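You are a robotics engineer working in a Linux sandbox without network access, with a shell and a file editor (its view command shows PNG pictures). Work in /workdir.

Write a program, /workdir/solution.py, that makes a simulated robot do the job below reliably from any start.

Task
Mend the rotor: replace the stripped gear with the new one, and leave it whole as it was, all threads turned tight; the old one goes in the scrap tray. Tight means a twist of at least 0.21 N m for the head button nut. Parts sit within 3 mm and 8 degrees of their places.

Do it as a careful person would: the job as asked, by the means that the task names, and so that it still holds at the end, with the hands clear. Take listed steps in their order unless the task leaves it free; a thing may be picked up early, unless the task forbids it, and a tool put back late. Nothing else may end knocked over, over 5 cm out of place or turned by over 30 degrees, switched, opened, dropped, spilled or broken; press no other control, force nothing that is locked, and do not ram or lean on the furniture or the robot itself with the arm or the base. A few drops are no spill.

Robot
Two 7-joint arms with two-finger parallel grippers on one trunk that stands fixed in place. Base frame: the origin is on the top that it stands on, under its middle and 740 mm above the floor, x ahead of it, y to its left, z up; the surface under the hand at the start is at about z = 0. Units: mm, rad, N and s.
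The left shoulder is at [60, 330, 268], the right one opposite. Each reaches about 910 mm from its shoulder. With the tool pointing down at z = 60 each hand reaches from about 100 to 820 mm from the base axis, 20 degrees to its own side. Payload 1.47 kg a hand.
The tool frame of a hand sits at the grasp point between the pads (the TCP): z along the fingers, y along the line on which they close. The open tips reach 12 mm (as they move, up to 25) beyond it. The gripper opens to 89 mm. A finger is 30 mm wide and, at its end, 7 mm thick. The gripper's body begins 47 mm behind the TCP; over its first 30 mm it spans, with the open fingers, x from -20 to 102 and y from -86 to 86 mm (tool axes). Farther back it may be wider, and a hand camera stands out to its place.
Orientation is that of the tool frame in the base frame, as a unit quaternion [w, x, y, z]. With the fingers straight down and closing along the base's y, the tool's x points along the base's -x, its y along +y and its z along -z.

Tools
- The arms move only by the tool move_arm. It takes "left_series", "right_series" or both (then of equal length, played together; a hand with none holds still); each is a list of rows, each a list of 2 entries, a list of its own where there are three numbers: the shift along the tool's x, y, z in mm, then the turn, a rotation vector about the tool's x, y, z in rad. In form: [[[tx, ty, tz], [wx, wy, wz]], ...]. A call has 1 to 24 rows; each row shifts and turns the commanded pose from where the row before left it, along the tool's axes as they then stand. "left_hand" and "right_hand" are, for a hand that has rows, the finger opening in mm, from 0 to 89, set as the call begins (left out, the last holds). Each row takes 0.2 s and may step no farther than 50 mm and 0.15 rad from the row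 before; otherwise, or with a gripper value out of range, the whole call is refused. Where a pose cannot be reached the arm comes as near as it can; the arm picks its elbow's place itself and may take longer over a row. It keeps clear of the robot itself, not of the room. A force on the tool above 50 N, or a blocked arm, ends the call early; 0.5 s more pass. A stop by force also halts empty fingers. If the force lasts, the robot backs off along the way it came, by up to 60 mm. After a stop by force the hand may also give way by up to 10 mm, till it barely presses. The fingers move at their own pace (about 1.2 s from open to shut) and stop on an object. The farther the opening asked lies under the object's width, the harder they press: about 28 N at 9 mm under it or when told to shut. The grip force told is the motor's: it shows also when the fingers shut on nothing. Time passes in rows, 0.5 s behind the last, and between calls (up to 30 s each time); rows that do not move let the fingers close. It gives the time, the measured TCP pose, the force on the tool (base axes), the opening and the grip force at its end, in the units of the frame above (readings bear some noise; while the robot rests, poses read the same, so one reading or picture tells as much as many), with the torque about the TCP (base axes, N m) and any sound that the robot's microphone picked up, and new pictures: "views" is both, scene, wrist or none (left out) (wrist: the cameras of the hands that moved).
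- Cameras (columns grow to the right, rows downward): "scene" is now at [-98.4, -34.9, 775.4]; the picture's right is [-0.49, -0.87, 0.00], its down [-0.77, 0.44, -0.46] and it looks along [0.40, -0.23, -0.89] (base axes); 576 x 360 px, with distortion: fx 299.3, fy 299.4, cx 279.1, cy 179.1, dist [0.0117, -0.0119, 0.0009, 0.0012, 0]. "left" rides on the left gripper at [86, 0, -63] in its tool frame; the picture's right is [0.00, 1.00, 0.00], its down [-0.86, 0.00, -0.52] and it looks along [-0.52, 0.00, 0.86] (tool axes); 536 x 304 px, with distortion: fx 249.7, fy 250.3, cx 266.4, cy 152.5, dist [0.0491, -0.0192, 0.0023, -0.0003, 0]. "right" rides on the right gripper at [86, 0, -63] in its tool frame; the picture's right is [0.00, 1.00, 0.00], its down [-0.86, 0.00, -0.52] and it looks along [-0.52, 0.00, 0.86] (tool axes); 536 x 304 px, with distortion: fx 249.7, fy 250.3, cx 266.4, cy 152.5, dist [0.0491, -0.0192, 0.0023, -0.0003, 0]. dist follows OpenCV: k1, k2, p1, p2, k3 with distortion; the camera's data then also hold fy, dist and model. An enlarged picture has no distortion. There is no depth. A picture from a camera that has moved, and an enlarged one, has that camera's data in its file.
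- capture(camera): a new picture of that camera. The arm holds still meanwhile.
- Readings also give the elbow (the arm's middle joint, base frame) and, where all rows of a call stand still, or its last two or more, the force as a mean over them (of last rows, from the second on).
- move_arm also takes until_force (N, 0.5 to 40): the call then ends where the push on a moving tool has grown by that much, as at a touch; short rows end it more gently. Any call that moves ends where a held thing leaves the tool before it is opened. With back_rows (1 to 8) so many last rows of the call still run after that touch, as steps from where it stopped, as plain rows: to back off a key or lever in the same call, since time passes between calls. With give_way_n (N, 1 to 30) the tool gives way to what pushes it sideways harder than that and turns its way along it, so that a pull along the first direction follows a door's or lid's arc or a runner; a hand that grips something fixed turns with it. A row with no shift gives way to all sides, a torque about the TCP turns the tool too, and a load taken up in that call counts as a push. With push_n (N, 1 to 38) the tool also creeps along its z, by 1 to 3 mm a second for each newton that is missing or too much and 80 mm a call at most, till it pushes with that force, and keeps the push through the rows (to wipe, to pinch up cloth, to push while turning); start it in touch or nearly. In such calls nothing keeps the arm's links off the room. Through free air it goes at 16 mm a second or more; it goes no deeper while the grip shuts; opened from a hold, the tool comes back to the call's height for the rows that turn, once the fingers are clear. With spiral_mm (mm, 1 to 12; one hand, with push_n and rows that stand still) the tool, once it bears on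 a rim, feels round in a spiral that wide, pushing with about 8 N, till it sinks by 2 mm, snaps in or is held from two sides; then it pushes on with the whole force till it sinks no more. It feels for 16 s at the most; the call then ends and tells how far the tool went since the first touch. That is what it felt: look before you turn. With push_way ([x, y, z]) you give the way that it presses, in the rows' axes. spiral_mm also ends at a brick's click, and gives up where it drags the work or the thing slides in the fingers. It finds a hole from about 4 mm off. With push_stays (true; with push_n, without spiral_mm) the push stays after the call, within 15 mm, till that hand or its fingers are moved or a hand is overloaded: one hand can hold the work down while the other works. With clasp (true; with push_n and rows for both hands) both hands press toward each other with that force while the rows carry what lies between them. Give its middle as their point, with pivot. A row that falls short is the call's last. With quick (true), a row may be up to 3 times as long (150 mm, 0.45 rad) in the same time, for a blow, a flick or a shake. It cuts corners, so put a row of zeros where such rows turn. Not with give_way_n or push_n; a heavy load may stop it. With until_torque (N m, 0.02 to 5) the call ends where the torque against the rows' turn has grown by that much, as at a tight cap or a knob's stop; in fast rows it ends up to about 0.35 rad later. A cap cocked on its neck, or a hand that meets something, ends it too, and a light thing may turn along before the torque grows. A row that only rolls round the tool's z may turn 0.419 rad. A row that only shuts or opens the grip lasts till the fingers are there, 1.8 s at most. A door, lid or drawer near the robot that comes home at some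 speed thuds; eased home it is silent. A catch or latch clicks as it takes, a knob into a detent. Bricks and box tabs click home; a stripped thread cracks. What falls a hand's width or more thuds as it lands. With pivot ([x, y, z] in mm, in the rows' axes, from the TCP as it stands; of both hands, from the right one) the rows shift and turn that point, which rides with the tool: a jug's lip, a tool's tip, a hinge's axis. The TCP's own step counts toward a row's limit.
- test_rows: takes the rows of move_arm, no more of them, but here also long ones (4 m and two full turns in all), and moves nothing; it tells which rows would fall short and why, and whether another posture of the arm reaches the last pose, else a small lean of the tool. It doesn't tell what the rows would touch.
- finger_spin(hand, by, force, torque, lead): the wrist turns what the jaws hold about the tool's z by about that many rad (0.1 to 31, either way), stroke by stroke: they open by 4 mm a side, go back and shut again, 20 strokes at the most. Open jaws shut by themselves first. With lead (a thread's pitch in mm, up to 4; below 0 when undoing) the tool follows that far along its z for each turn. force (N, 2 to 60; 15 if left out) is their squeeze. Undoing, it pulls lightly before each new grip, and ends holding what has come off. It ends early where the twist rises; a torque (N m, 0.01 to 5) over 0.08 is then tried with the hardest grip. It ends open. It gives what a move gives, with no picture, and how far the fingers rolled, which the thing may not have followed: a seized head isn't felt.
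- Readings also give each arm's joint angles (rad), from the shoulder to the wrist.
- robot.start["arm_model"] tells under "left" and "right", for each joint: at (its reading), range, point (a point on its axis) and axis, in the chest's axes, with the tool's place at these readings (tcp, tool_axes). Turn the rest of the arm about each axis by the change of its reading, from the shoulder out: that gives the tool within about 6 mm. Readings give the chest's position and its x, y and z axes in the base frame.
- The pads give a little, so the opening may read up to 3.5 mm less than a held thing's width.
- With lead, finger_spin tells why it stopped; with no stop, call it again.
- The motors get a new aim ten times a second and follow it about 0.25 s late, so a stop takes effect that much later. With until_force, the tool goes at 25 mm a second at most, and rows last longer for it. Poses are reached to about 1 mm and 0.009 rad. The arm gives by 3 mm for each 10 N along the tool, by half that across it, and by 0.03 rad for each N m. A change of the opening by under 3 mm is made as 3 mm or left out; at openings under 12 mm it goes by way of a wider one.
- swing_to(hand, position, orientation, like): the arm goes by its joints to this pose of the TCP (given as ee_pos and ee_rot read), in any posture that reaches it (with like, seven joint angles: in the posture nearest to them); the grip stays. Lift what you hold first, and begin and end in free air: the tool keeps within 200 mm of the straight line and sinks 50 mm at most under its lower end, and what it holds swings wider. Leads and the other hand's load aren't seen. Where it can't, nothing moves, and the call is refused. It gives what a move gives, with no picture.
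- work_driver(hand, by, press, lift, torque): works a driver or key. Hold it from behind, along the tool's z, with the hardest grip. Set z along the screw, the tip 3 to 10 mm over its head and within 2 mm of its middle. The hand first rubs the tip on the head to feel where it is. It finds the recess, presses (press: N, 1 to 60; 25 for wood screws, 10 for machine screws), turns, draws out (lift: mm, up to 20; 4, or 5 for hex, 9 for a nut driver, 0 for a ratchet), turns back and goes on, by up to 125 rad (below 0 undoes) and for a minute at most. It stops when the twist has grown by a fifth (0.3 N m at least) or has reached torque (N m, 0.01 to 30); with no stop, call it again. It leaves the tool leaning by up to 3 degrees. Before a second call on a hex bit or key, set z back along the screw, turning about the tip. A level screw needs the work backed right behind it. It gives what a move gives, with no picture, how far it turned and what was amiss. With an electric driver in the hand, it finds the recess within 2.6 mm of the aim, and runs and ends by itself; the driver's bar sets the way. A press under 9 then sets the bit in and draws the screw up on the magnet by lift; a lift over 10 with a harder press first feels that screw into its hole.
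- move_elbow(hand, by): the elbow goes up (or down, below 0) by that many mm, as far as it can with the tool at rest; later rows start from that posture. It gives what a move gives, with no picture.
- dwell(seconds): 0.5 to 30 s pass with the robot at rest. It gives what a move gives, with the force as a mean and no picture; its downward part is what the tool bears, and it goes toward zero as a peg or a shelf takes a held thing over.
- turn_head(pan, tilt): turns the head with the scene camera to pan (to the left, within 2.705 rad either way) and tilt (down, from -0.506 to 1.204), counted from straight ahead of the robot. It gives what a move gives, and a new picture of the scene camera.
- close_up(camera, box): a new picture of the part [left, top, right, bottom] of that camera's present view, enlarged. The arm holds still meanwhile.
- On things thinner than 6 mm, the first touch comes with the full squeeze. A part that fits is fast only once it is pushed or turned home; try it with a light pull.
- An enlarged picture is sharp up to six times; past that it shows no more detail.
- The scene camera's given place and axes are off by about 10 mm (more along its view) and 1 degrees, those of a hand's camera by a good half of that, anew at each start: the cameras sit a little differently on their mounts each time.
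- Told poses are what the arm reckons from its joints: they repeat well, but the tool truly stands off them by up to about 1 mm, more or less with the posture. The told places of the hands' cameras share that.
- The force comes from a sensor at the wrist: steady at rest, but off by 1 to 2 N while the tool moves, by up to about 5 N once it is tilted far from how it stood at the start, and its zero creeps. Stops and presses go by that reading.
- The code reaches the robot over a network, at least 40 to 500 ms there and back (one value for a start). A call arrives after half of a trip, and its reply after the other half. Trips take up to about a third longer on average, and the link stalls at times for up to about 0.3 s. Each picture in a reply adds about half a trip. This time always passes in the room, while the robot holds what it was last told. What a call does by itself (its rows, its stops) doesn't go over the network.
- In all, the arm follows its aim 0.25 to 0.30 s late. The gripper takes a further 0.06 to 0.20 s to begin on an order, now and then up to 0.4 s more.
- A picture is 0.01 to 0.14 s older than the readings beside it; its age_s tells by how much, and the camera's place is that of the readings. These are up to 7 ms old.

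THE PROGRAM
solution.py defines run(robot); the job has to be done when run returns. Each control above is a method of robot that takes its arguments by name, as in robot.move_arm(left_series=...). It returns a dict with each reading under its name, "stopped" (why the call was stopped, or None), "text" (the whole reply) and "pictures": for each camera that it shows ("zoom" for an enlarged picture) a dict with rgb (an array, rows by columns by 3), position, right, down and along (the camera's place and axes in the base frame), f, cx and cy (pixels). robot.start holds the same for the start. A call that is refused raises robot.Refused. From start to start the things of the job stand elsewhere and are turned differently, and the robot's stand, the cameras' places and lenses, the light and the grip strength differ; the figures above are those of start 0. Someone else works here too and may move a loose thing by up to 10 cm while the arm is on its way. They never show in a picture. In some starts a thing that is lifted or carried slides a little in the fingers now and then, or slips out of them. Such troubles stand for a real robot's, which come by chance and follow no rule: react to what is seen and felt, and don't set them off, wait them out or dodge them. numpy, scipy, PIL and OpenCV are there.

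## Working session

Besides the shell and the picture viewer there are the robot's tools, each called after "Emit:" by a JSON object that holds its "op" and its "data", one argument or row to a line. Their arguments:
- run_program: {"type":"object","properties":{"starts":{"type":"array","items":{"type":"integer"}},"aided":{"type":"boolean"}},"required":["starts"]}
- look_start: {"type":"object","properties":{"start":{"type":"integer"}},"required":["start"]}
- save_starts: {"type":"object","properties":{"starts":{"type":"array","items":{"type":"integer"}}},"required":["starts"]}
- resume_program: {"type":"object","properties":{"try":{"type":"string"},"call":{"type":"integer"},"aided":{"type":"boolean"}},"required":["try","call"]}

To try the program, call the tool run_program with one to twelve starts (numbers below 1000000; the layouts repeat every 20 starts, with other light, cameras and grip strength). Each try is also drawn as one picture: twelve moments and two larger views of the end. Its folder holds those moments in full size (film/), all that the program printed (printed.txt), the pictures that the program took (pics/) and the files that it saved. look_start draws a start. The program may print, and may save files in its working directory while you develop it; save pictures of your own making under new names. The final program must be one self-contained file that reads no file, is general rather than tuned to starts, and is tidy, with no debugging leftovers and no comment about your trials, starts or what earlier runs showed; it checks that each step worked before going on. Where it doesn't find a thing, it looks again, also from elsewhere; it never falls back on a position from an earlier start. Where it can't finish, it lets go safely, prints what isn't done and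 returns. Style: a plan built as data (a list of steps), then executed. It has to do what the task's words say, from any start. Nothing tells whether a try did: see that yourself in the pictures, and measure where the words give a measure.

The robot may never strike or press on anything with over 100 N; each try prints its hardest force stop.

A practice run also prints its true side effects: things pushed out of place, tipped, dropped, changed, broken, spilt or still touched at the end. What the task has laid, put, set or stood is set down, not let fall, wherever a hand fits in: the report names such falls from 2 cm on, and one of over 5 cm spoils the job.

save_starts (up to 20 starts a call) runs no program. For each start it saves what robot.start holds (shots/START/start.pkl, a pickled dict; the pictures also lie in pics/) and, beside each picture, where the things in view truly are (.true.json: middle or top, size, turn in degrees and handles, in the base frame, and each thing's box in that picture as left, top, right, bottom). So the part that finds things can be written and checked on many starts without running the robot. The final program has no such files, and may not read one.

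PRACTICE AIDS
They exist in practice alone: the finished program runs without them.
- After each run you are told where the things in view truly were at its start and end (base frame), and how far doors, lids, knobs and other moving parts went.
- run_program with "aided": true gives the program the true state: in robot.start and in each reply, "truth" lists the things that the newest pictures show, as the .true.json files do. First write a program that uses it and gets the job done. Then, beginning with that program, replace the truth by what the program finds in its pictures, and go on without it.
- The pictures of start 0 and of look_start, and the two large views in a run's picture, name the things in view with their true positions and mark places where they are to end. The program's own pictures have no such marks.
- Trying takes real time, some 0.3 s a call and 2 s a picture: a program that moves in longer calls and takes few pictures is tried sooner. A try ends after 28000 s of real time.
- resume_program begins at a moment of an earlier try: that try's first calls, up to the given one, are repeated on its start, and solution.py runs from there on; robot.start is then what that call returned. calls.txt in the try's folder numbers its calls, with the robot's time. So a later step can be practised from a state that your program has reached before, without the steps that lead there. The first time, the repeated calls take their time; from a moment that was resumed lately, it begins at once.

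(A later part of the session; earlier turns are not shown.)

```bash
cd /workdir; ls; wc -l src/*; cat build.sh; ls runs | tail -30
```

```text
build.sh
dev
pics
runs
shots
solution.py
src
src_v1
start0
   92 src/a_geom.py
   96 src/b_shapes.py
  188 src/c_vision.py
  174 src/d_search.py
  184 src/e_arm.py
  188 src/f1_bench.py
  271 src/f2_hands.py
  247 src/f3_job.py
 1440 total
#!/bin/bash
cd /workdir; cat src/[a-f]*.py > solution.py
[ "$1" = dev ] && cat dev/hooks.py >> solution.py
python3 -c "import ast;ast.parse(open('/workdir/solution.py').read())" && wc -l solution.py
016_start5
016_start6
016_start7
016_start8
016_start9
017_start0
017_start5
017_start7
018_start1
018_start11
018_start13
018_start14
018_start15
018_start16
018_start17
018_start19
018_start2
018_start3
018_start6
018_start9
019_start14
020_start14
021_start11
021_start14
021_start15
021_start16
021_start17
021_start5
021_start6
021_start9
```

```bash
cd /workdir; cat src/a_geom.py src/b_shapes.py src/c_vision.py
```

```text
"""Mend the rotor: strip the mast, scrap the old gear, fit the new one and rebuild the stack.

The right arm does the work and sees with its own camera. Lengths are in mm, angles in rad,
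poses are 4 x 4 matrices in the base frame. A thing's own frame lies in the middle of its foot.
"""
from itertools import product

import cv2
import numpy as np
from scipy.ndimage import distance_transform_edt, map_coordinates, maximum_filter1d
from scipy.spatial import ConvexHull
from scipy.spatial.transform import Rotation

UP = np.array([0.0, 0.0, 1.0])


# ---------------------------------------------------------------- geometry

def frame(shift=(0, 0, 0), turn=(0, 0, 0)):
    pose = np.eye(4)
    pose[:3, :3] = Rotation.from_rotvec(turn).as_matrix()
    pose[:3, 3] = shift
    return pose


def upright(x, y, z, yaw=0.0):
    return frame((x, y, z), (0, 0, yaw))


def carry(pose, points):
    return np.asarray(points) @ pose[:3, :3].T + pose[:3, 3]


def inverse(pose):
    return np.linalg.inv(pose)


def raised(pose, height):
    return frame(height * UP) @ pose


def turned(pose, yaw):
    return pose @ upright(0, 0, 0, yaw)


def at_height(pose, z):
    return raised(pose, z - pose[2, 3])


def turn_of(pose):
    return Rotation.from_matrix(pose[:3, :3]).as_rotvec()


def yaw_of(pose):
    return np.arctan2(pose[1, 0], pose[0, 0])


def lean_of(pose):
    return np.arccos(np.clip(pose[2, 2], -1, 1))


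def wrap(angle, period=2 * np.pi):
    return (angle + period / 2) % period - period / 2


def yaw_between(pose, goal, period=2 * np.pi):
    """The least turn that makes a thing which repeats after period (0: a round one) look as at the goal."""
    return wrap(yaw_of(goal) - yaw_of(pose), period) if period else 0.0


def turned_like(pose, goal, period):
    """The pose that looks the same as this one and has the yaw nearest to the goal's."""
    return turned(pose, yaw_of(goal) - yaw_of(pose) - yaw_between(pose, goal, period))


def distance(a, b):
    return np.linalg.norm(a[:3, 3] - b[:3, 3])


def alike(a, b):
    return distance(a, b) < 6 and np.linalg.norm(turn_of(inverse(a) @ b)) < 0.3


def pointing_down(heading, dip=0.0):
    """Tool axes with the camera looking along heading; dip lowers the camera's side."""
    return frame(turn=(0, 0, heading)) @ frame(turn=(0, np.pi - dip, 0))


def heading_of(tool):
    return np.arctan2(-tool[0, 1], tool[1, 1])


# ---------------------------------------------------------------- shapes

class Solid:
    """A convex piece of a thing."""

    def __init__(self, colour, points):
        hull = ConvexHull(points)
        self.colour = colour
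        self.points = hull.points[hull.vertices]
        self.planes = np.unique(hull.equations.round(4), axis=0)

    def moved(self, pose):
        return Solid(self.colour, carry(pose, self.points))

    def depth(self, origin, rays):
        """How far along each ray it is met; infinite where it is missed."""
        gap = -(self.planes[:, :3] @ origin + self.planes[:, 3])
        rate = rays @ self.planes[:, :3].T
        rate[np.abs(rate) < 1e-9] = 1e-9
        reach = gap / rate
        enter = np.where(rate < 0, reach, 0).max(1)
        leave = np.where(rate > 0, reach, np.inf).min(1)
        return np.where(enter < leave, enter, np.inf)


def block(colour, xs, ys, zs):
    return Solid(colour, [(x, y, z) for x in xs for y in ys for z in zs])


def lathe(colour, rings, x=0.0, y=0.0, sides=24):
    angles = np.arange(sides) * 2 * np.pi / sides
    return Solid(colour, [(x + r * np.cos(a), y + r * np.sin(a), z) for r, z in rings for a in angles])


def drum(colour, radius, zs, x=0.0, y=0.0, sides=24):
    return lathe(colour, [(radius, z) for z in zs], x, y, sides)


def rod(colour, radius, span, z, yaw=0.0):
    return drum(colour, radius, span, sides=16).moved(upright(0, 0, z, yaw) @ frame(turn=(0, np.pi / 2, 0)))


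def around(count, *solids):
    return [s.moved(upright(0, 0, 0, 2 * np.pi * k / count)) for k in range(count) for s in solids]


def rounded_square(colour, half, corner, zs):
    angles = np.radians(np.arange(0, 91, 30))
    rim = [(half - corner + corner * np.cos(a), half - corner + corner * np.sin(a)) for a in angles]
    return Solid(colour, [(i * x, j * y, z) for x, y in rim for i in (-1, 1) for j in (-1, 1) for z in zs])


SHAPES = {
    "nut": [drum("red", 9.5, (0, 3.3)), lathe("red", [(16, 3.3), (16, 13.2), (10, 15), (3, 16)])],
    "hub": [block("steel", (-14, 14), (-12, 12), (0, 20)),
            *around(2, rod("teal", 9, (18.5, 46.5), 10), block("teal", (46.5, 74), (-7.7, 7.7), (2.4, 17.6)))],
    "driver": [drum("brass", 12, (0.5, 14)), *around(2, block("dark", (-4, 24), (12, 15.5), (4, 10)))],
    "swashplate": [drum("blue", 22, (0.7, 12)), drum("blue", 15, (12, 16.6)), drum("steel", 16.3, (16.6, 17.9)),
                   drum("brass", 8, (17.9, 22.3)), rod("plain", 1.8, (22, 46), 5.8, np.pi / 2)],
    "bridge": [block("red", (-8.5, 8.5), (15, 36), (0, 9)), block("red", (-76, 76), (-15, 15), (0, 9)),
               drum("steel", 12, (9, 14)), block("plain", (-8, 8), (36, 40), (0, 34)),
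               *around(2, drum("hole", 3, (9, 9.1), x=67.2, sides=12))],
    "collar": [drum("brass", 10.5, (0, 13.5))],
    "old gear": [drum("tan", 49, (0, 8), sides=40), drum("plain", 14, (8, 22))],
    "new gear": [drum("plain", 49.3, (0, 7.9), sides=40), drum("white", 49.3, (7.9, 8), sides=40),
                 drum("plain", 13, (8, 22)), *around(6, drum("hole", 8.5, (8, 8.1), x=30, sides=16))],
    "tray": [rounded_square("red", 70, 13, (0, 24.5))],
    "stand": [block("dark", (-85, 85), (-60, 60), (0, 15)), block("brass", (-30, 30), (-62, -53), (15, 15.2)),
              drum("plain", 36, (26, 34)), drum("plain", 5, (34, 157), sides=8),
              *around(2, drum("plain", 6, (15, 83), x=67, sides=8))],
    "board": [block("grey", (-365, 365), (-140, 140), (0, 9))],
}
# The turn after which a thing looks the same again; 0 for a round one.
PERIODS = {"nut": 0, "collar": 0, "swashplate": 0, "old gear": 0, "new gear": np.pi / 3, "tray": np.pi / 2,
           "hub": np.pi, "driver": np.pi, "board": np.pi, "bridge": 2 * np.pi, "stand": 2 * np.pi}

BOARD_TOP = 9.0
TRAY_FLOOR = 4.0
MAST_TOP = 157.0
SEATS = {"old gear": 34, "collar": 56, "bridge": 70, "swashplate": 84, "driver": 108, "hub": 126, "nut": 146}
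SEATS["new gear"] = SEATS["old gear"]


def tip_reach(gap):
    """How far the finger tips reach beyond the TCP at an opening."""
    return np.interp(gap, [0, 21, 30, 44, 60, 89], [24.8, 25.4, 25.1, 24.0, 21.4, 12.6])


def fingers(gap, spare):
    """Both fingers in the tool frame, grown by spare."""
    tip, pad = tip_reach(gap), gap / 2
    rows = [(tip + spare, 7), (tip - 15, 13), (tip - 40, 27), (-47, 45)]
    return around(2, Solid("hand", [(x, y, z) for x in (-15 - spare, 15 + spare) for z, thick in rows
                                    for y in (pad - spare / 2, pad + thick + spare)]))


# ---------------------------------------------------------------- pictures

def ramp(value, low, high):
    return np.clip((value - low) / (high - low), 0, 1)


SHADES = {
    "red": lambda r, g, b: ramp((r - g) / (r + 12), 0.3, 0.56),
    "teal": lambda r, g, b: ramp((np.minimum(g, 2 * g - b) - r) / (g + 12), 0.15, 0.45),
    "blue": lambda r, g, b: ramp((b - np.maximum(r, g)) / (b + 12), 0.1, 0.32),
    "brass": lambda r, g, b: ramp((g - b) / (g + 12), 0.3, 0.54),
    "tan": lambda r, g, b: ramp((g - b) / (g + 12), 0.12, 0.4) * (1 - SHADES["red"](r, g, b)),
    "grey": lambda r, g, b: 1 - ramp((np.maximum(r, g) - b) / (g + 12), 0.12, 0.32),
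    "dark": lambda r, g, b: np.clip(np.log(100 / (g + 1)) / 0.47, -0.3, 2.0),
    "white": lambda r, g, b: np.clip(np.log((np.minimum(g, b) + 1) / 100) / 0.47, -0.8, 1.3),
}
ALIKE = {"white": ["white", "plain", "steel"], "brass": ["brass", "tan"], "tan": ["brass", "tan"]}


class Lens:
    """What is learnt about the hand camera: its colour cast and how it sits on its mount."""

    def __init__(self):
        self.gains = np.ones(3)
        self.mount = np.zeros(6)

    def balance(self, rgb):
        """Scale the colours so that the grey board reads 100 in each."""
        rows, columns = rgb.shape[:2]
        pixels = cv2.blur(rgb, (3, 3))[rows // 5:rows * 2 // 3, columns // 6:-columns // 6].reshape(-1, 3) + 1.0
        warmth = np.log(pixels[:, 0] / pixels[:, 2])
        grey = np.median(pixels[np.abs(warmth) < np.percentile(np.abs(warmth), 50)], axis=0)
        self.gains = 100 / grey


def told_pose(data):
    axes = np.array([data["right"], data["down"], data["along"]]).T
    return frame(data["position"], Rotation.from_matrix(axes).as_rotvec())


class Picture:
    def __init__(self, data, tool, gap, lens):
        self.lens, self.tool, self.gap = lens, tool, gap
        self.rgb = cv2.GaussianBlur(data["rgb"].astype(np.float32), (0, 0), 0.6)
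        self.focal, self.centre = data["f"], np.array([data["cx"], data["cy"]]) - 0.5
        self.size = np.array(self.rgb.shape[1::-1])
        self.told = told_pose(data)
        self.shades = {}

    def camera(self, mount=None):
        mount = self.lens.mount if mount is None else mount
        axes, pose = self.tool[:3, :3], self.told.copy()
        pose[:3, 3] += axes @ mount[:3]
        pose[:3, :3] = frame(turn=axes @ mount[3:])[:3, :3] @ pose[:3, :3]
        return pose

    def project(self, points, mount=None):
        local = carry(inverse(self.camera(mount)), points)
        return self.centre + self.focal * local[..., :2] / np.maximum(local[..., 2:], 1.0)

    def shows(self, pixels, border=2):
        return ((pixels > border) & (pixels < self.size - 1 - border)).all(-1)

    def colours(self):
        return self.rgb * self.lens.gains

    def shade(self, colour):
        if colour not in self.shades:
            self.shades[colour] = SHADES[colour](*self.colours().transpose(2, 0, 1))
        return self.shades[colour]

    def read(self, image, pixels):
        return map_coordinates(image, [pixels[..., 1], pixels[..., 0]], order=1, mode="nearest")

    def first_met(self, pixels, scene):
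        """For each pixel, the number of the nearest solid in a list of (solid, pose); -1 for none."""
        camera = self.camera()
        rays = np.c_[(pixels - self.centre) / self.focal, np.ones(len(pixels))] @ camera[:3, :3].T
        nearest, met = np.full(len(pixels), np.inf), np.full(len(pixels), -1)
        for number, (solid, pose) in enumerate(scene):
            corners = self.project(carry(pose, solid.points))
            near = np.flatnonzero(((pixels >= corners.min(0)) & (pixels <= corners.max(0))).all(1))
            depth = solid.depth(carry(inverse(pose), camera[:3, 3]), rays[near] @ pose[:3, :3])
            closer = depth < nearest[near]
            nearest[near[closer]], met[near[closer]] = depth[closer], number
        return met

    def hand(self):
        spare = 1.5 if self.lens.mount.any() else 6.0
        return [(solid, self.tool) for solid in fingers(self.gap, spare)]


def placed(things):
    return [(solid, pose) for name, pose in things.items() for solid in SHAPES[name]]


# ---------------------------------------------------------------- matching shapes to pictures

def outline(picture, solids, pose, others):
    """Points on the visible colour borders of a shape: own place, outward normal in the picture, colour."""
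    scene = [(solid, pose) for solid in solids] + others + picture.hand()
    colours = np.array([solid.colour for solid, _ in scene] + ["none"])
    points, normals, owners = [], [], []
    for number, solid in enumerate(solids):
        if solid.colour not in SHADES and solid.colour not in ("hole", "steel"):
            continue
        pixels = picture.project(carry(pose, solid.points))
        ring = ConvexHull(pixels).vertices
        ring = np.append(ring, ring[0])
        sides = np.diff(pixels[ring], axis=0)
        lengths = np.linalg.norm(sides, axis=1)
        run = np.append(0, np.cumsum(lengths))
        steps = np.linspace(0, run[-1], int(np.clip(run[-1] / 4, 12, 120)), endpoint=False) + 0.5
        side = np.searchsorted(run, steps).clip(1, len(sides)) - 1
        points.append(np.stack([np.interp(steps, run, axis) for axis in solid.points[ring].T], 1))
        normals.append(sides[side][:, ::-1] * (1, -1) / lengths[side, None])
        owners.append(np.full(len(steps), number))
    points, normals, owners = np.concatenate(points), np.concatenate(normals), np.concatenate(owners)
    pixels = picture.project(carry(pose, points))
    probes = np.concatenate([pixels + k * normals for k in (-0.4, 0.4, -2, 2)])
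    met = picture.first_met(probes, scene).reshape(4, -1)
    inner, outer = colours[met[2]], colours[met[3]]
    own = np.isin(inner, list(SHADES))
    keep = (picture.shows(pixels, 4) & (met[0] == owners) & (inner == colours[owners]) & (inner != outer)
            & (outer == colours[met[1]]) & (outer != "hand") & (own | np.isin(outer, list(SHADES)) & (met[3] < len(solids))))
    return points[keep], np.where(own[:, None], normals, -normals)[keep], np.where(own, inner, outer)[keep]


def find_borders(picture, pixels, normals, colours, reach):
    """How far along its normal each colour really ends, in pixels; nan where no border is seen."""
    steps = np.arange(-reach - 3.0, reach + 3.1, 0.5)
    track = pixels[:, None] + steps[:, None] * normals[:, None]
    profile = np.zeros(track.shape[:2])
    for colour in set(colours):
        profile[colours == colour] = picture.read(picture.shade(colour), track[colours == colour])
    weights = np.array([[1, 2, 3, 3, 2, 0, -2, -3, -3, -2, -1]]) / 11.0
    drop = cv2.filter2D(profile, -1, weights)[:, 5:-5]
    steps, rows = steps[5:-5], np.arange(len(drop))
    best = (drop - 0.25 * np.abs(steps) / reach)[:, 1:-1].argmax(1) + 1
    before, peak, after = (drop[rows, best + k] for k in (-1, 0, 1))
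    fine = np.clip(0.5 * (after - before) / np.maximum(2 * peak - before - after, 1e-6), -1, 1)
    return np.where(peak > 0.3, steps[best] + 0.5 * fine, np.nan)


def nudged(pose, change):
    return pose @ frame(change[:3], change[3:6])


def fit(solids, guess, pictures, slack, others=(), reach=6.0, calibrate=False):
    """Fit a shape's pose to the colour borders in pictures.

    slack is how far each of the pose's six numbers may plausibly be off, in its own axes. With
    calibrate, the camera's mount is fitted too. Gives the pose and the share of borders that agree.
    """
    lens = pictures[0].lens
    slack = np.append(slack, np.array([6, 6, 6, 0.015, 0.015, 0.015]) * calibrate)
    free, state = np.flatnonzero(slack), np.append(np.zeros(6), lens.mount)
    agree = 0.0
    for share in (1, 1, 0.6, 0.4, 0.2, 0.1, 0.1):
        pose, rates, misses = nudged(guess, state), [], []
        for picture in pictures:
            points, normals, colours = outline(picture, solids, pose, list(others))
            if len(points) < 8:
                continue
            per_mm = picture.focal / distance(picture.told, pose)
            window = max(3, int(share * reach * per_mm))
            pixels = picture.project(carry(pose, points))
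            misses.append(np.stack([find_borders(picture, pixels, normals, colours, window),
                                    np.full(len(points), max(window / 4, 0.4 * per_mm)),
                                    np.full(len(points), max(1.5, 0.8 * per_mm))], 1))
            tries = [state + 1e-3 * slack * (np.arange(12) == k) for k in free]
            rates.append(np.stack([((picture.project(carry(nudged(guess, s), points), s[6:]) - pixels)
                                    * normals).sum(1) * 1e3 for s in tries], 1))
        if not misses:
            return guess, 0.0
        (miss, scale, limit), rate = np.concatenate(misses).T, np.concatenate(rates)
        seen, step = ~np.isnan(miss), np.zeros(len(free))
        miss = np.where(seen, miss, 0)
        for _ in range(4):
            weight = seen / (1 + ((miss - rate @ step) / scale) ** 2) / (3 * scale) ** 2
            step = np.linalg.solve(rate.T * weight @ rate + np.eye(len(free)),
                                   rate.T * weight @ miss - state[free] / slack[free])
        state[free] += step * slack[free]
        lens.mount = state[6:].copy()
        agree = np.mean(seen & (np.abs(miss - rate @ step) < limit))
    return nudged(guess, state), agree
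```

```bash
cd /workdir; cat src/d_search.py src/e_arm.py
```

```text
def pin_turned(pose, pictures, arc=np.pi):
    """The swashplate's pose, turned by arc at most to where its steel pin is seen; None if it is not seen."""
    turns, across = np.arange(-arc, arc, 0.005), np.linspace(-3.9, 3.9, 27)
    x, y = np.meshgrid(across, np.arange(27, 45, 1.5))
    cos, sin = np.cos(turns)[:, None, None], np.sin(turns)[:, None, None]
    points = carry(pose, np.stack([cos * x - sin * y, sin * x + cos * y, 5.5 + 0 * cos * x], -1))
    weights = np.interp(np.abs(across[1:] + across[:-1]) / 2, (1.9, 2.7), (1, -1))
    score = np.zeros(len(turns))
    for picture in pictures:
        pixels = picture.project(points)
        middle = pixels[:, :, 13].reshape(-1, 2)
        visible = picture.shows(middle) & (picture.first_met(middle, picture.hand()) < 0)
        light = picture.read(np.log(picture.rgb[..., 1] + 10), pixels) * visible.reshape(len(turns), -1, 1)
        streaks = np.sqrt(np.abs(np.median(np.diff(light), axis=1))) * weights
        score += np.minimum(streaks[:, :13].sum(1), streaks[:, 13:].sum(1)) + streaks.sum(1) / 2
    score = np.convolve(score, np.hanning(9) / 4, "same")
    return turned(pose, turns[score.argmax()]) if score.max() > 1.4 else None


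# ---------------------------------------------------------------- the table from above

CELL = 2.0
CORNER = np.array([0.0, -700.0])
GRID = np.stack(np.meshgrid(*[low + CELL * np.arange(n) for low, n in zip(CORNER, (330, 600))], indexing="ij"), -1)


def cells(points):
    index = np.rint((points[..., :2] - CORNER) / CELL).astype(int)
    return index[..., 0].clip(0, GRID.shape[0] - 1), index[..., 1].clip(0, GRID.shape[1] - 1)


def paint(image, spots, value):
    """Fill the convex hull of spots, given as (column, row)."""
    hull = cv2.convexHull(np.rint(spots * 16).clip(-1e6, 1e6).astype(np.int32))
    return cv2.fillConvexPoly(image, hull, value, shift=4)


def from_above(pictures, image_of, z, hidden, grid=GRID):
    """An image laid onto the level z; 0 where the hand or a hidden solid is in the way."""
    total, count = np.zeros((2, *grid.shape[:2]), np.float32)
    for picture in pictures:
        covered = np.zeros(picture.rgb.shape[:2], np.float32)
        for solid, pose in hidden + picture.hand():
            paint(covered, picture.project(carry(pose, solid.points)), 1)
        pixels = picture.project(np.dstack([grid, np.full(grid.shape[:2], z)]))
        seen = picture.shows(pixels) & (picture.read(cv2.dilate(covered, np.ones((5, 5))), pixels) == 0)
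        total += seen * picture.read(image_of(picture), pixels)
        count += seen
    return total / np.maximum(count, 1)


def templates(solids, period):
    """A shape seen from above: for each yaw, a filter for each colour that favours it inside and not beside."""
    half = int(max(np.hypot(*solid.points[:, :2].T).max() for solid in solids) / CELL) + 7
    for yaw in np.arange(0, period or 0.01, min(0.17, 6 / half)):
        plan = np.zeros((2 * half + 1,) * 2, np.uint8)
        for number, solid in enumerate(solids):
            paint(plan, carry(upright(0, 0, 0, yaw), solid.points)[:, 1::-1] / CELL + half, number + 1)
        colours, filters = np.array(["none"] + [solid.colour for solid in solids])[plan], {}
        for colour in set(colours.flat) & set(SHADES):
            inside = (colours == colour).astype(np.float32)
            beside = cv2.dilate(inside, cv2.getStructuringElement(cv2.MORPH_ELLIPSE, (11, 11))) - inside
            filters[colour] = (inside / inside.sum() - beside / beside.sum()) * np.sqrt(inside.sum())
        total = sum(kernel.clip(0).sum() for kernel in filters.values())
        yield yaw, {colour: kernel / total for colour, kernel in filters.items()}


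def likely_places(solids, period, levels, pictures, known, near=None):
    """The few upright poses at which a shape's colours match the pictures best, with their scores.

    Known solids of a like colour are left out of account. near is a point and a distance to keep within.
    """
    solids = sorted(solids, key=lambda solid: solid.points[:, 2].max())
    tops = {solid.colour: solid.points[:, 2].max() - 1 for solid in solids[::-1] if solid.colour in SHADES}
    filters, grid, allowed = list(templates(solids, period)), GRID, True
    if near:
        point, span = near
        rows, columns = cells(point + (span + 90) * np.array([[-1], [1]]))
        grid = GRID[rows[0]:rows[1] + 1, columns[0]:columns[1] + 1]
        allowed = np.linalg.norm(grid - point[:2], axis=-1) < span
    found = []
    for level in levels:
        views = {}
        for colour, top in tops.items():
            hidden = [(solid, pose) for solid, pose in known if solid.colour in ALIKE.get(colour, [colour])]
            views[colour] = from_above(pictures, lambda picture: picture.shade(colour), level + top, hidden, grid)
        for yaw, kernels in filters:
            score = allowed * sum(cv2.filter2D(views[colour], -1, kernel, borderType=cv2.BORDER_CONSTANT)
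                                  for colour, kernel in kernels.items())
            for _ in range(3):
                row, column = np.unravel_index(score.argmax(), score.shape)
                found.append((score[row, column], upright(*grid[row, column], level, yaw)))
                score[max(row - 10, 0):row + 11, max(column - 10, 0):column + 11] = 0
    places = []
    for score, pose in sorted(found, key=lambda entry: -entry[0]):
        if score > 0.28 and all(distance(pose, other) > 20 or abs(yaw_between(pose, other, period)) > 2
                                for _, other in places):
            places.append((score, pose))
    return places[:3]


def best_of(solids, places, pictures, others):
    """The best fitting of some likely places, or None where none fits."""
    best, place = 0.0, None
    for score, guess in places:
        pose, agree = fit(solids, guess, pictures, (10, 10, 3, 0, 0, 0.2), others, reach=10)
        if agree > 0.42 and agree + score > best:
            best, place = agree + score, pose
    return place


def clutter_in(pictures, board, things):
    """Where on the board something coloured stands that is none of the known things."""
    def tint(picture):
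        warmth = np.log((picture.rgb[..., 0] + 5) / (picture.rgb[..., 2] + 5))
        usual = (cv2.medianBlur(np.uint8(np.clip(128 + 200 * warmth, 0, 255)), 41) - 128.0) / 200
        return np.abs(warmth - usual).astype(np.float32)

    return (from_above(pictures, tint, BOARD_TOP, placed(things)) > 0.2) & (board_margin(board) > 12)


def board_margin(board):
    """For each cell, how far inside the board's edge it lies."""
    local = carry(inverse(board), np.dstack([GRID, 0 * GRID[..., 0]]))[..., :2]
    return (SHAPES["board"][0].points[:, :2].max(0) - np.abs(local)).min(-1)


# ---------------------------------------------------------------- room for the hand

def hand_points(gap):
    """Points on the underside of the fingers, the gripper and its camera, in the tool frame."""
    tip, pad = tip_reach(gap), gap / 2
    points = [(x, side * (pad + out), z) for x in np.linspace(-15, 15, 5) for side in (-1, 1)
              for out, z in ((0, tip), (7, tip), (13, tip - 15), (20, tip - 28), (27, tip - 40), (43, -47))]
    for xs, ys, zs in (((-24, 24), 45, (-47, -110, -170)), ((62, 108), 24, (-47, -95)), ((-56, -32), 25, (-82,))):
        points += [(x, y, z) for x in np.linspace(*xs, 5) for y in np.linspace(-ys, ys, 7) for z in zs]
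    return np.array(points)


def foot_points(name):
    """Points that cover a thing's underside, in its own frame."""
    plan = np.zeros((101, 101), np.uint8)
    for solid in SHAPES[name]:
        paint(plan, solid.points[:, 1::-1] / CELL + 50, 1)
    chosen = plan - cv2.erode(plan, np.ones((3, 3)))
    chosen[::2, ::2], chosen[1::2, 1::2] = 0, 0
    chosen[::4, ::4] |= plan[::4, ::4]
    return np.c_[(np.argwhere(chosen) - 50) * CELL, np.full(chosen.sum(), 2.0)]


class Room:
    """How far points are, sideways, from anything that reaches up to them; below 0 inside it."""

    LEVELS = np.array([3, 9.2, 20, 24, 28, 32, 36, 44, 55, 70, 85, 100, 120, 150, 180, 220])

    def __init__(self, scene, board, clutter):
        far_edge = carry(board, SHAPES["board"][0].points)[:, 0].max()
        heights = np.clip((GRID[..., 0] - far_edge - 8) / 0.45, 0, 270)  # the leaflet leans back behind the board
        heights[board_margin(board) > 0] = BOARD_TOP
        heights[clutter] = BOARD_TOP + 13
        for y in (-330, 0, 330):  # the robot's own feet
            heights[np.hypot(GRID[..., 0] - 40, GRID[..., 1] - y) < 60] = 270
        for solid, pose in scene:
            points = carry(pose, solid.points)
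            cover = paint(np.zeros(heights.shape), (points[:, :2] - CORNER)[:, ::-1] / CELL, points[:, 2].max())
            heights = np.maximum(heights, cover)
        self.gaps = CELL * np.stack([distance_transform_edt(heights < level) - distance_transform_edt(heights >= level)
                                     for level in self.LEVELS])

    def around(self, points):
        level = (np.searchsorted(self.LEVELS, points[..., 2] - 1, "right") - 1).clip(0)
        return self.gaps[(level, *cells(points))].min(-1)


# ---------------------------------------------------------------- the arm

CRUISE = 240.0
SHOULDER_HEIGHT = 268.0
REACH = 688.0  # from the shoulder to the back of the hand
ELBOW_ROOM = 220.0  # to be kept from the other shoulder
STILL = np.zeros(6)


class Trouble(Exception):
    """Something kept a step from being done."""


def rows_along(path):
    """The shift and the turn from each pose of a path to the next."""
    moves = [inverse(a) @ b for a, b in zip(path, path[1:])]
    return np.array([np.append(move[:3, 3], turn_of(move)) for move in moves])


class Arm:
    def __init__(self, robot, side):
        self.robot, self.side = robot, side
        self.shoulder = np.array([60.0, 330.0 if side == "left" else -330.0])
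        self.note(robot.start)
        self.aim = self.pose

    def note(self, reply):
        w, x, y, z = reply[self.side + "_ee_rot"]
        self.pose = frame(reply[self.side + "_ee_pos"], Rotation.from_quat([x, y, z, w]).as_rotvec())
        self.twist = reply[self.side + "_moment"][2]
        self.gap = reply[self.side + "_finger_gap"]
        self.squeezing = reply[self.side + "_grasp_force"] > 6
        self.stopped = reply.get("stopped")

    def bearing(self, point):
        return np.arctan2(*(point[1::-1] - self.shoulder[::-1]))

    def easy_heading(self, point):
        """The heading at which the wrist is in the middle of its range."""
        return self.bearing(point) + np.pi

    def wrist(self, tool):
        return wrap(heading_of(tool) - self.easy_heading(tool[:3, 3]))

    def within_reach(self, tool):
        """The nearest pose at that height with the arm neither stretched nor crowded by a shoulder."""
        longest = np.sqrt(REACH ** 2 - (carry(tool, (0, 0, -250))[2] - SHOULDER_HEIGHT) ** 2)
        for centre, least, most in ((self.shoulder * (1, -1), ELBOW_ROOM, np.inf), (self.shoulder, 170, longest)):
            out = np.append(carry(tool, (0, 0, -250))[:2] - centre, 0)
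            span = np.linalg.norm(out)
            tool = frame(out / span * (np.clip(span, least, most) - span)) @ tool
        return tool

    def strain(self, tool):
        """How far a pose lies outside of what the arm is sure to reach."""
        by_post = max(120 - np.linalg.norm(carry(tool, (0, 0, -150))[:2]), 0)
        return distance(tool, self.within_reach(tool)) + by_post + 300 * max(abs(self.wrist(tool)) - 2.3, 0)

    def manages(self, *goals):
        """Ask the robot whether it could go through these poses."""
        path = [self.aim]
        for goal in goals:
            way = self.line(path[-1], goal, 45)
            path += [way[len(way) // 3], way[2 * len(way) // 3], goal]
        reply = self.robot.test_rows(**{self.side + "_series": rows_along(path).reshape(-1, 2, 3).tolist()})
        return "fall short" not in reply["text"]

    def play(self, rows, gap=None, **options):
        """Run rows of a shift and a turn each; true if they ran to their end."""
        if gap is not None:
            options[self.side + "_hand"] = float(gap)
        for first in range(0, len(rows), 24):
            batch = np.array(rows[first:first + 24], float)
            self.note(self.robot.move_arm(**{self.side + "_series": batch.reshape(-1, 2, 3).tolist()}, **options))
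            for row in batch:
                self.aim = nudged(self.aim, row)
            if self.stopped:
                break
        off = inverse(self.pose) @ self.aim
        if self.stopped or "give_way_n" in options or "push_n" in options:
            self.aim = self.pose
        else:
            self.aim = self.pose @ frame(off[:3, 3].clip(-0.8, 0.8), turn_of(off).clip(-0.006, 0.006))
        return not self.stopped

    def line(self, start, goal, step):
        """Poses along a straight line, turning the way that the wrist can."""
        spin = self.wrist(goal) - self.wrist(start) + self.bearing(goal[:3, 3]) - self.bearing(start[:3, 3])
        lean = turn_of(inverse(start) @ frame(turn=-spin * UP) @ goal)
        count = int(np.ceil(max(distance(start, goal) / step, (abs(spin) + np.linalg.norm(lean)) / 0.14, 1)))
        path = []
        for share in np.linspace(0, 1, count + 1):
            path.append(frame(turn=share * spin * UP) @ start @ frame(turn=share * lean))
            path[-1][:3, 3] = start[:3, 3] + share * (goal[:3, 3] - start[:3, 3])
        return path

    def go(self, goal, step=45.0, by_way_of=(), **options):
        path = [self.aim]
        for pose in [*by_way_of, goal]:
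            path += self.line(path[-1], pose, step)[1:]
        return self.play(rows_along(path), **options)

    def move(self, goal, step=45.0, by_way_of=(), gap=None):
        """Move through free air."""
        arrived = self.go(goal, step, by_way_of, gap=gap)
        if arrived and distance(self.pose, goal) > 1.2:
            arrived = self.go(goal, step)
        if not arrived or distance(self.pose, goal) > 6:
            raise Trouble(self.stopped or "a place is out of reach")

    def above(self, tool):
        return self.within_reach(at_height(tool, max(tool[2, 3], CRUISE)))

    def rise(self, step=45.0):
        if self.pose[2, 3] < CRUISE - 10:
            self.move(self.above(self.aim), step)

    def travel(self, goal, gap=None):
        """Go over everything on the table to the goal."""
        self.rise()
        if goal[2, 3] < CRUISE - 10:
            self.move(self.above(goal), gap=gap)
        self.move(goal, gap=gap)

    def feel(self, goal, force):
        """Go slowly toward the goal; true if something was touched on the way."""
        return not self.go(goal, until_force=force)

    def grip(self, gap):
        self.play([STILL], gap)

    def grip_fixed(self, gap):
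        """Close on something that cannot move, letting the hand centre itself on it."""
        self.play([STILL] * 8, gap, give_way_n=2)

    def roll(self, angle, advance=0.0, **options):
        count = int(np.ceil(abs(angle) / 0.4))
        return self.play([(0, 0, advance / count, 0, 0, angle / count)] * count, **options)

    def press(self, rows, force, **options):
        """Run rows while pushing straight down."""
        self.play(rows, push_n=force, push_way=(-self.aim[2, :3]).tolist(), **options)

    def unwind(self, goal):
        """Swing to a high pose in a plain posture."""
        x, y, z, w = Rotation.from_matrix(goal[:3, :3]).as_quat().tolist()
        posture = [float(self.bearing(goal[:3, 3])), -0.5, 0.2, 2.3, 0.1, 1.2, float(-self.wrist(goal))]
        self.note(self.robot.swing_to(hand=self.side, position=goal[:3, 3].tolist(), orientation=[w, x, y, z],
                                      like=posture))
        self.aim = self.pose


class Eye:
    """The camera on an arm."""

    def __init__(self, arm):
        self.arm, self.lens = arm, Lens()
        data = arm.robot.start["pictures"][arm.side]
        self.mount = inverse(arm.pose) @ told_pose(data)
        self.focal, self.centre = data["f"], np.array([data["cx"], data["cy"]])
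        self.size = np.array(data["rgb"].shape[1::-1], float)

    def viewpoint(self, point, heading, span, elevation):
        """The tool pose from which the camera looks at a point from span away."""
        tool = pointing_down(heading, np.arcsin(self.mount[2, 2]) - elevation)
        camera = tool @ self.mount
        tool[:3, 3] = point - span * camera[:3, 2] - camera[:3, 3]
        return self.arm.within_reach(tool)

    def take(self, points):
        """A picture enlarged as far as it still shows all the points."""
        local = carry(inverse(self.arm.pose @ self.mount), points)
        pixels = (self.centre + self.focal * local[:, :2] / np.maximum(local[:, 2:], 1)).clip(0, self.size)
        half = self.size / 2 * np.clip((np.ptp(pixels, axis=0) / self.size).max(), 0.25, 1)
        middle = ((pixels.min(0) + pixels.max(0)) / 2).clip(half, self.size - half)
        reply = self.arm.robot.close_up(camera=self.arm.side, box=np.append(middle - half, middle + half).tolist())
        return Picture(reply["pictures"]["zoom"], self.arm.pose, self.arm.gap, self.lens)

    def take_shape(self, solids, pose, spare):
        points = carry(pose, np.concatenate([solid.points for solid in solids]))
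        return self.take(np.concatenate([points + spare * np.array(way) for way in
                                         ((1, 0, 0), (-1, 0, 0), (0, 1, 0), (0, -1, 0))]))
```

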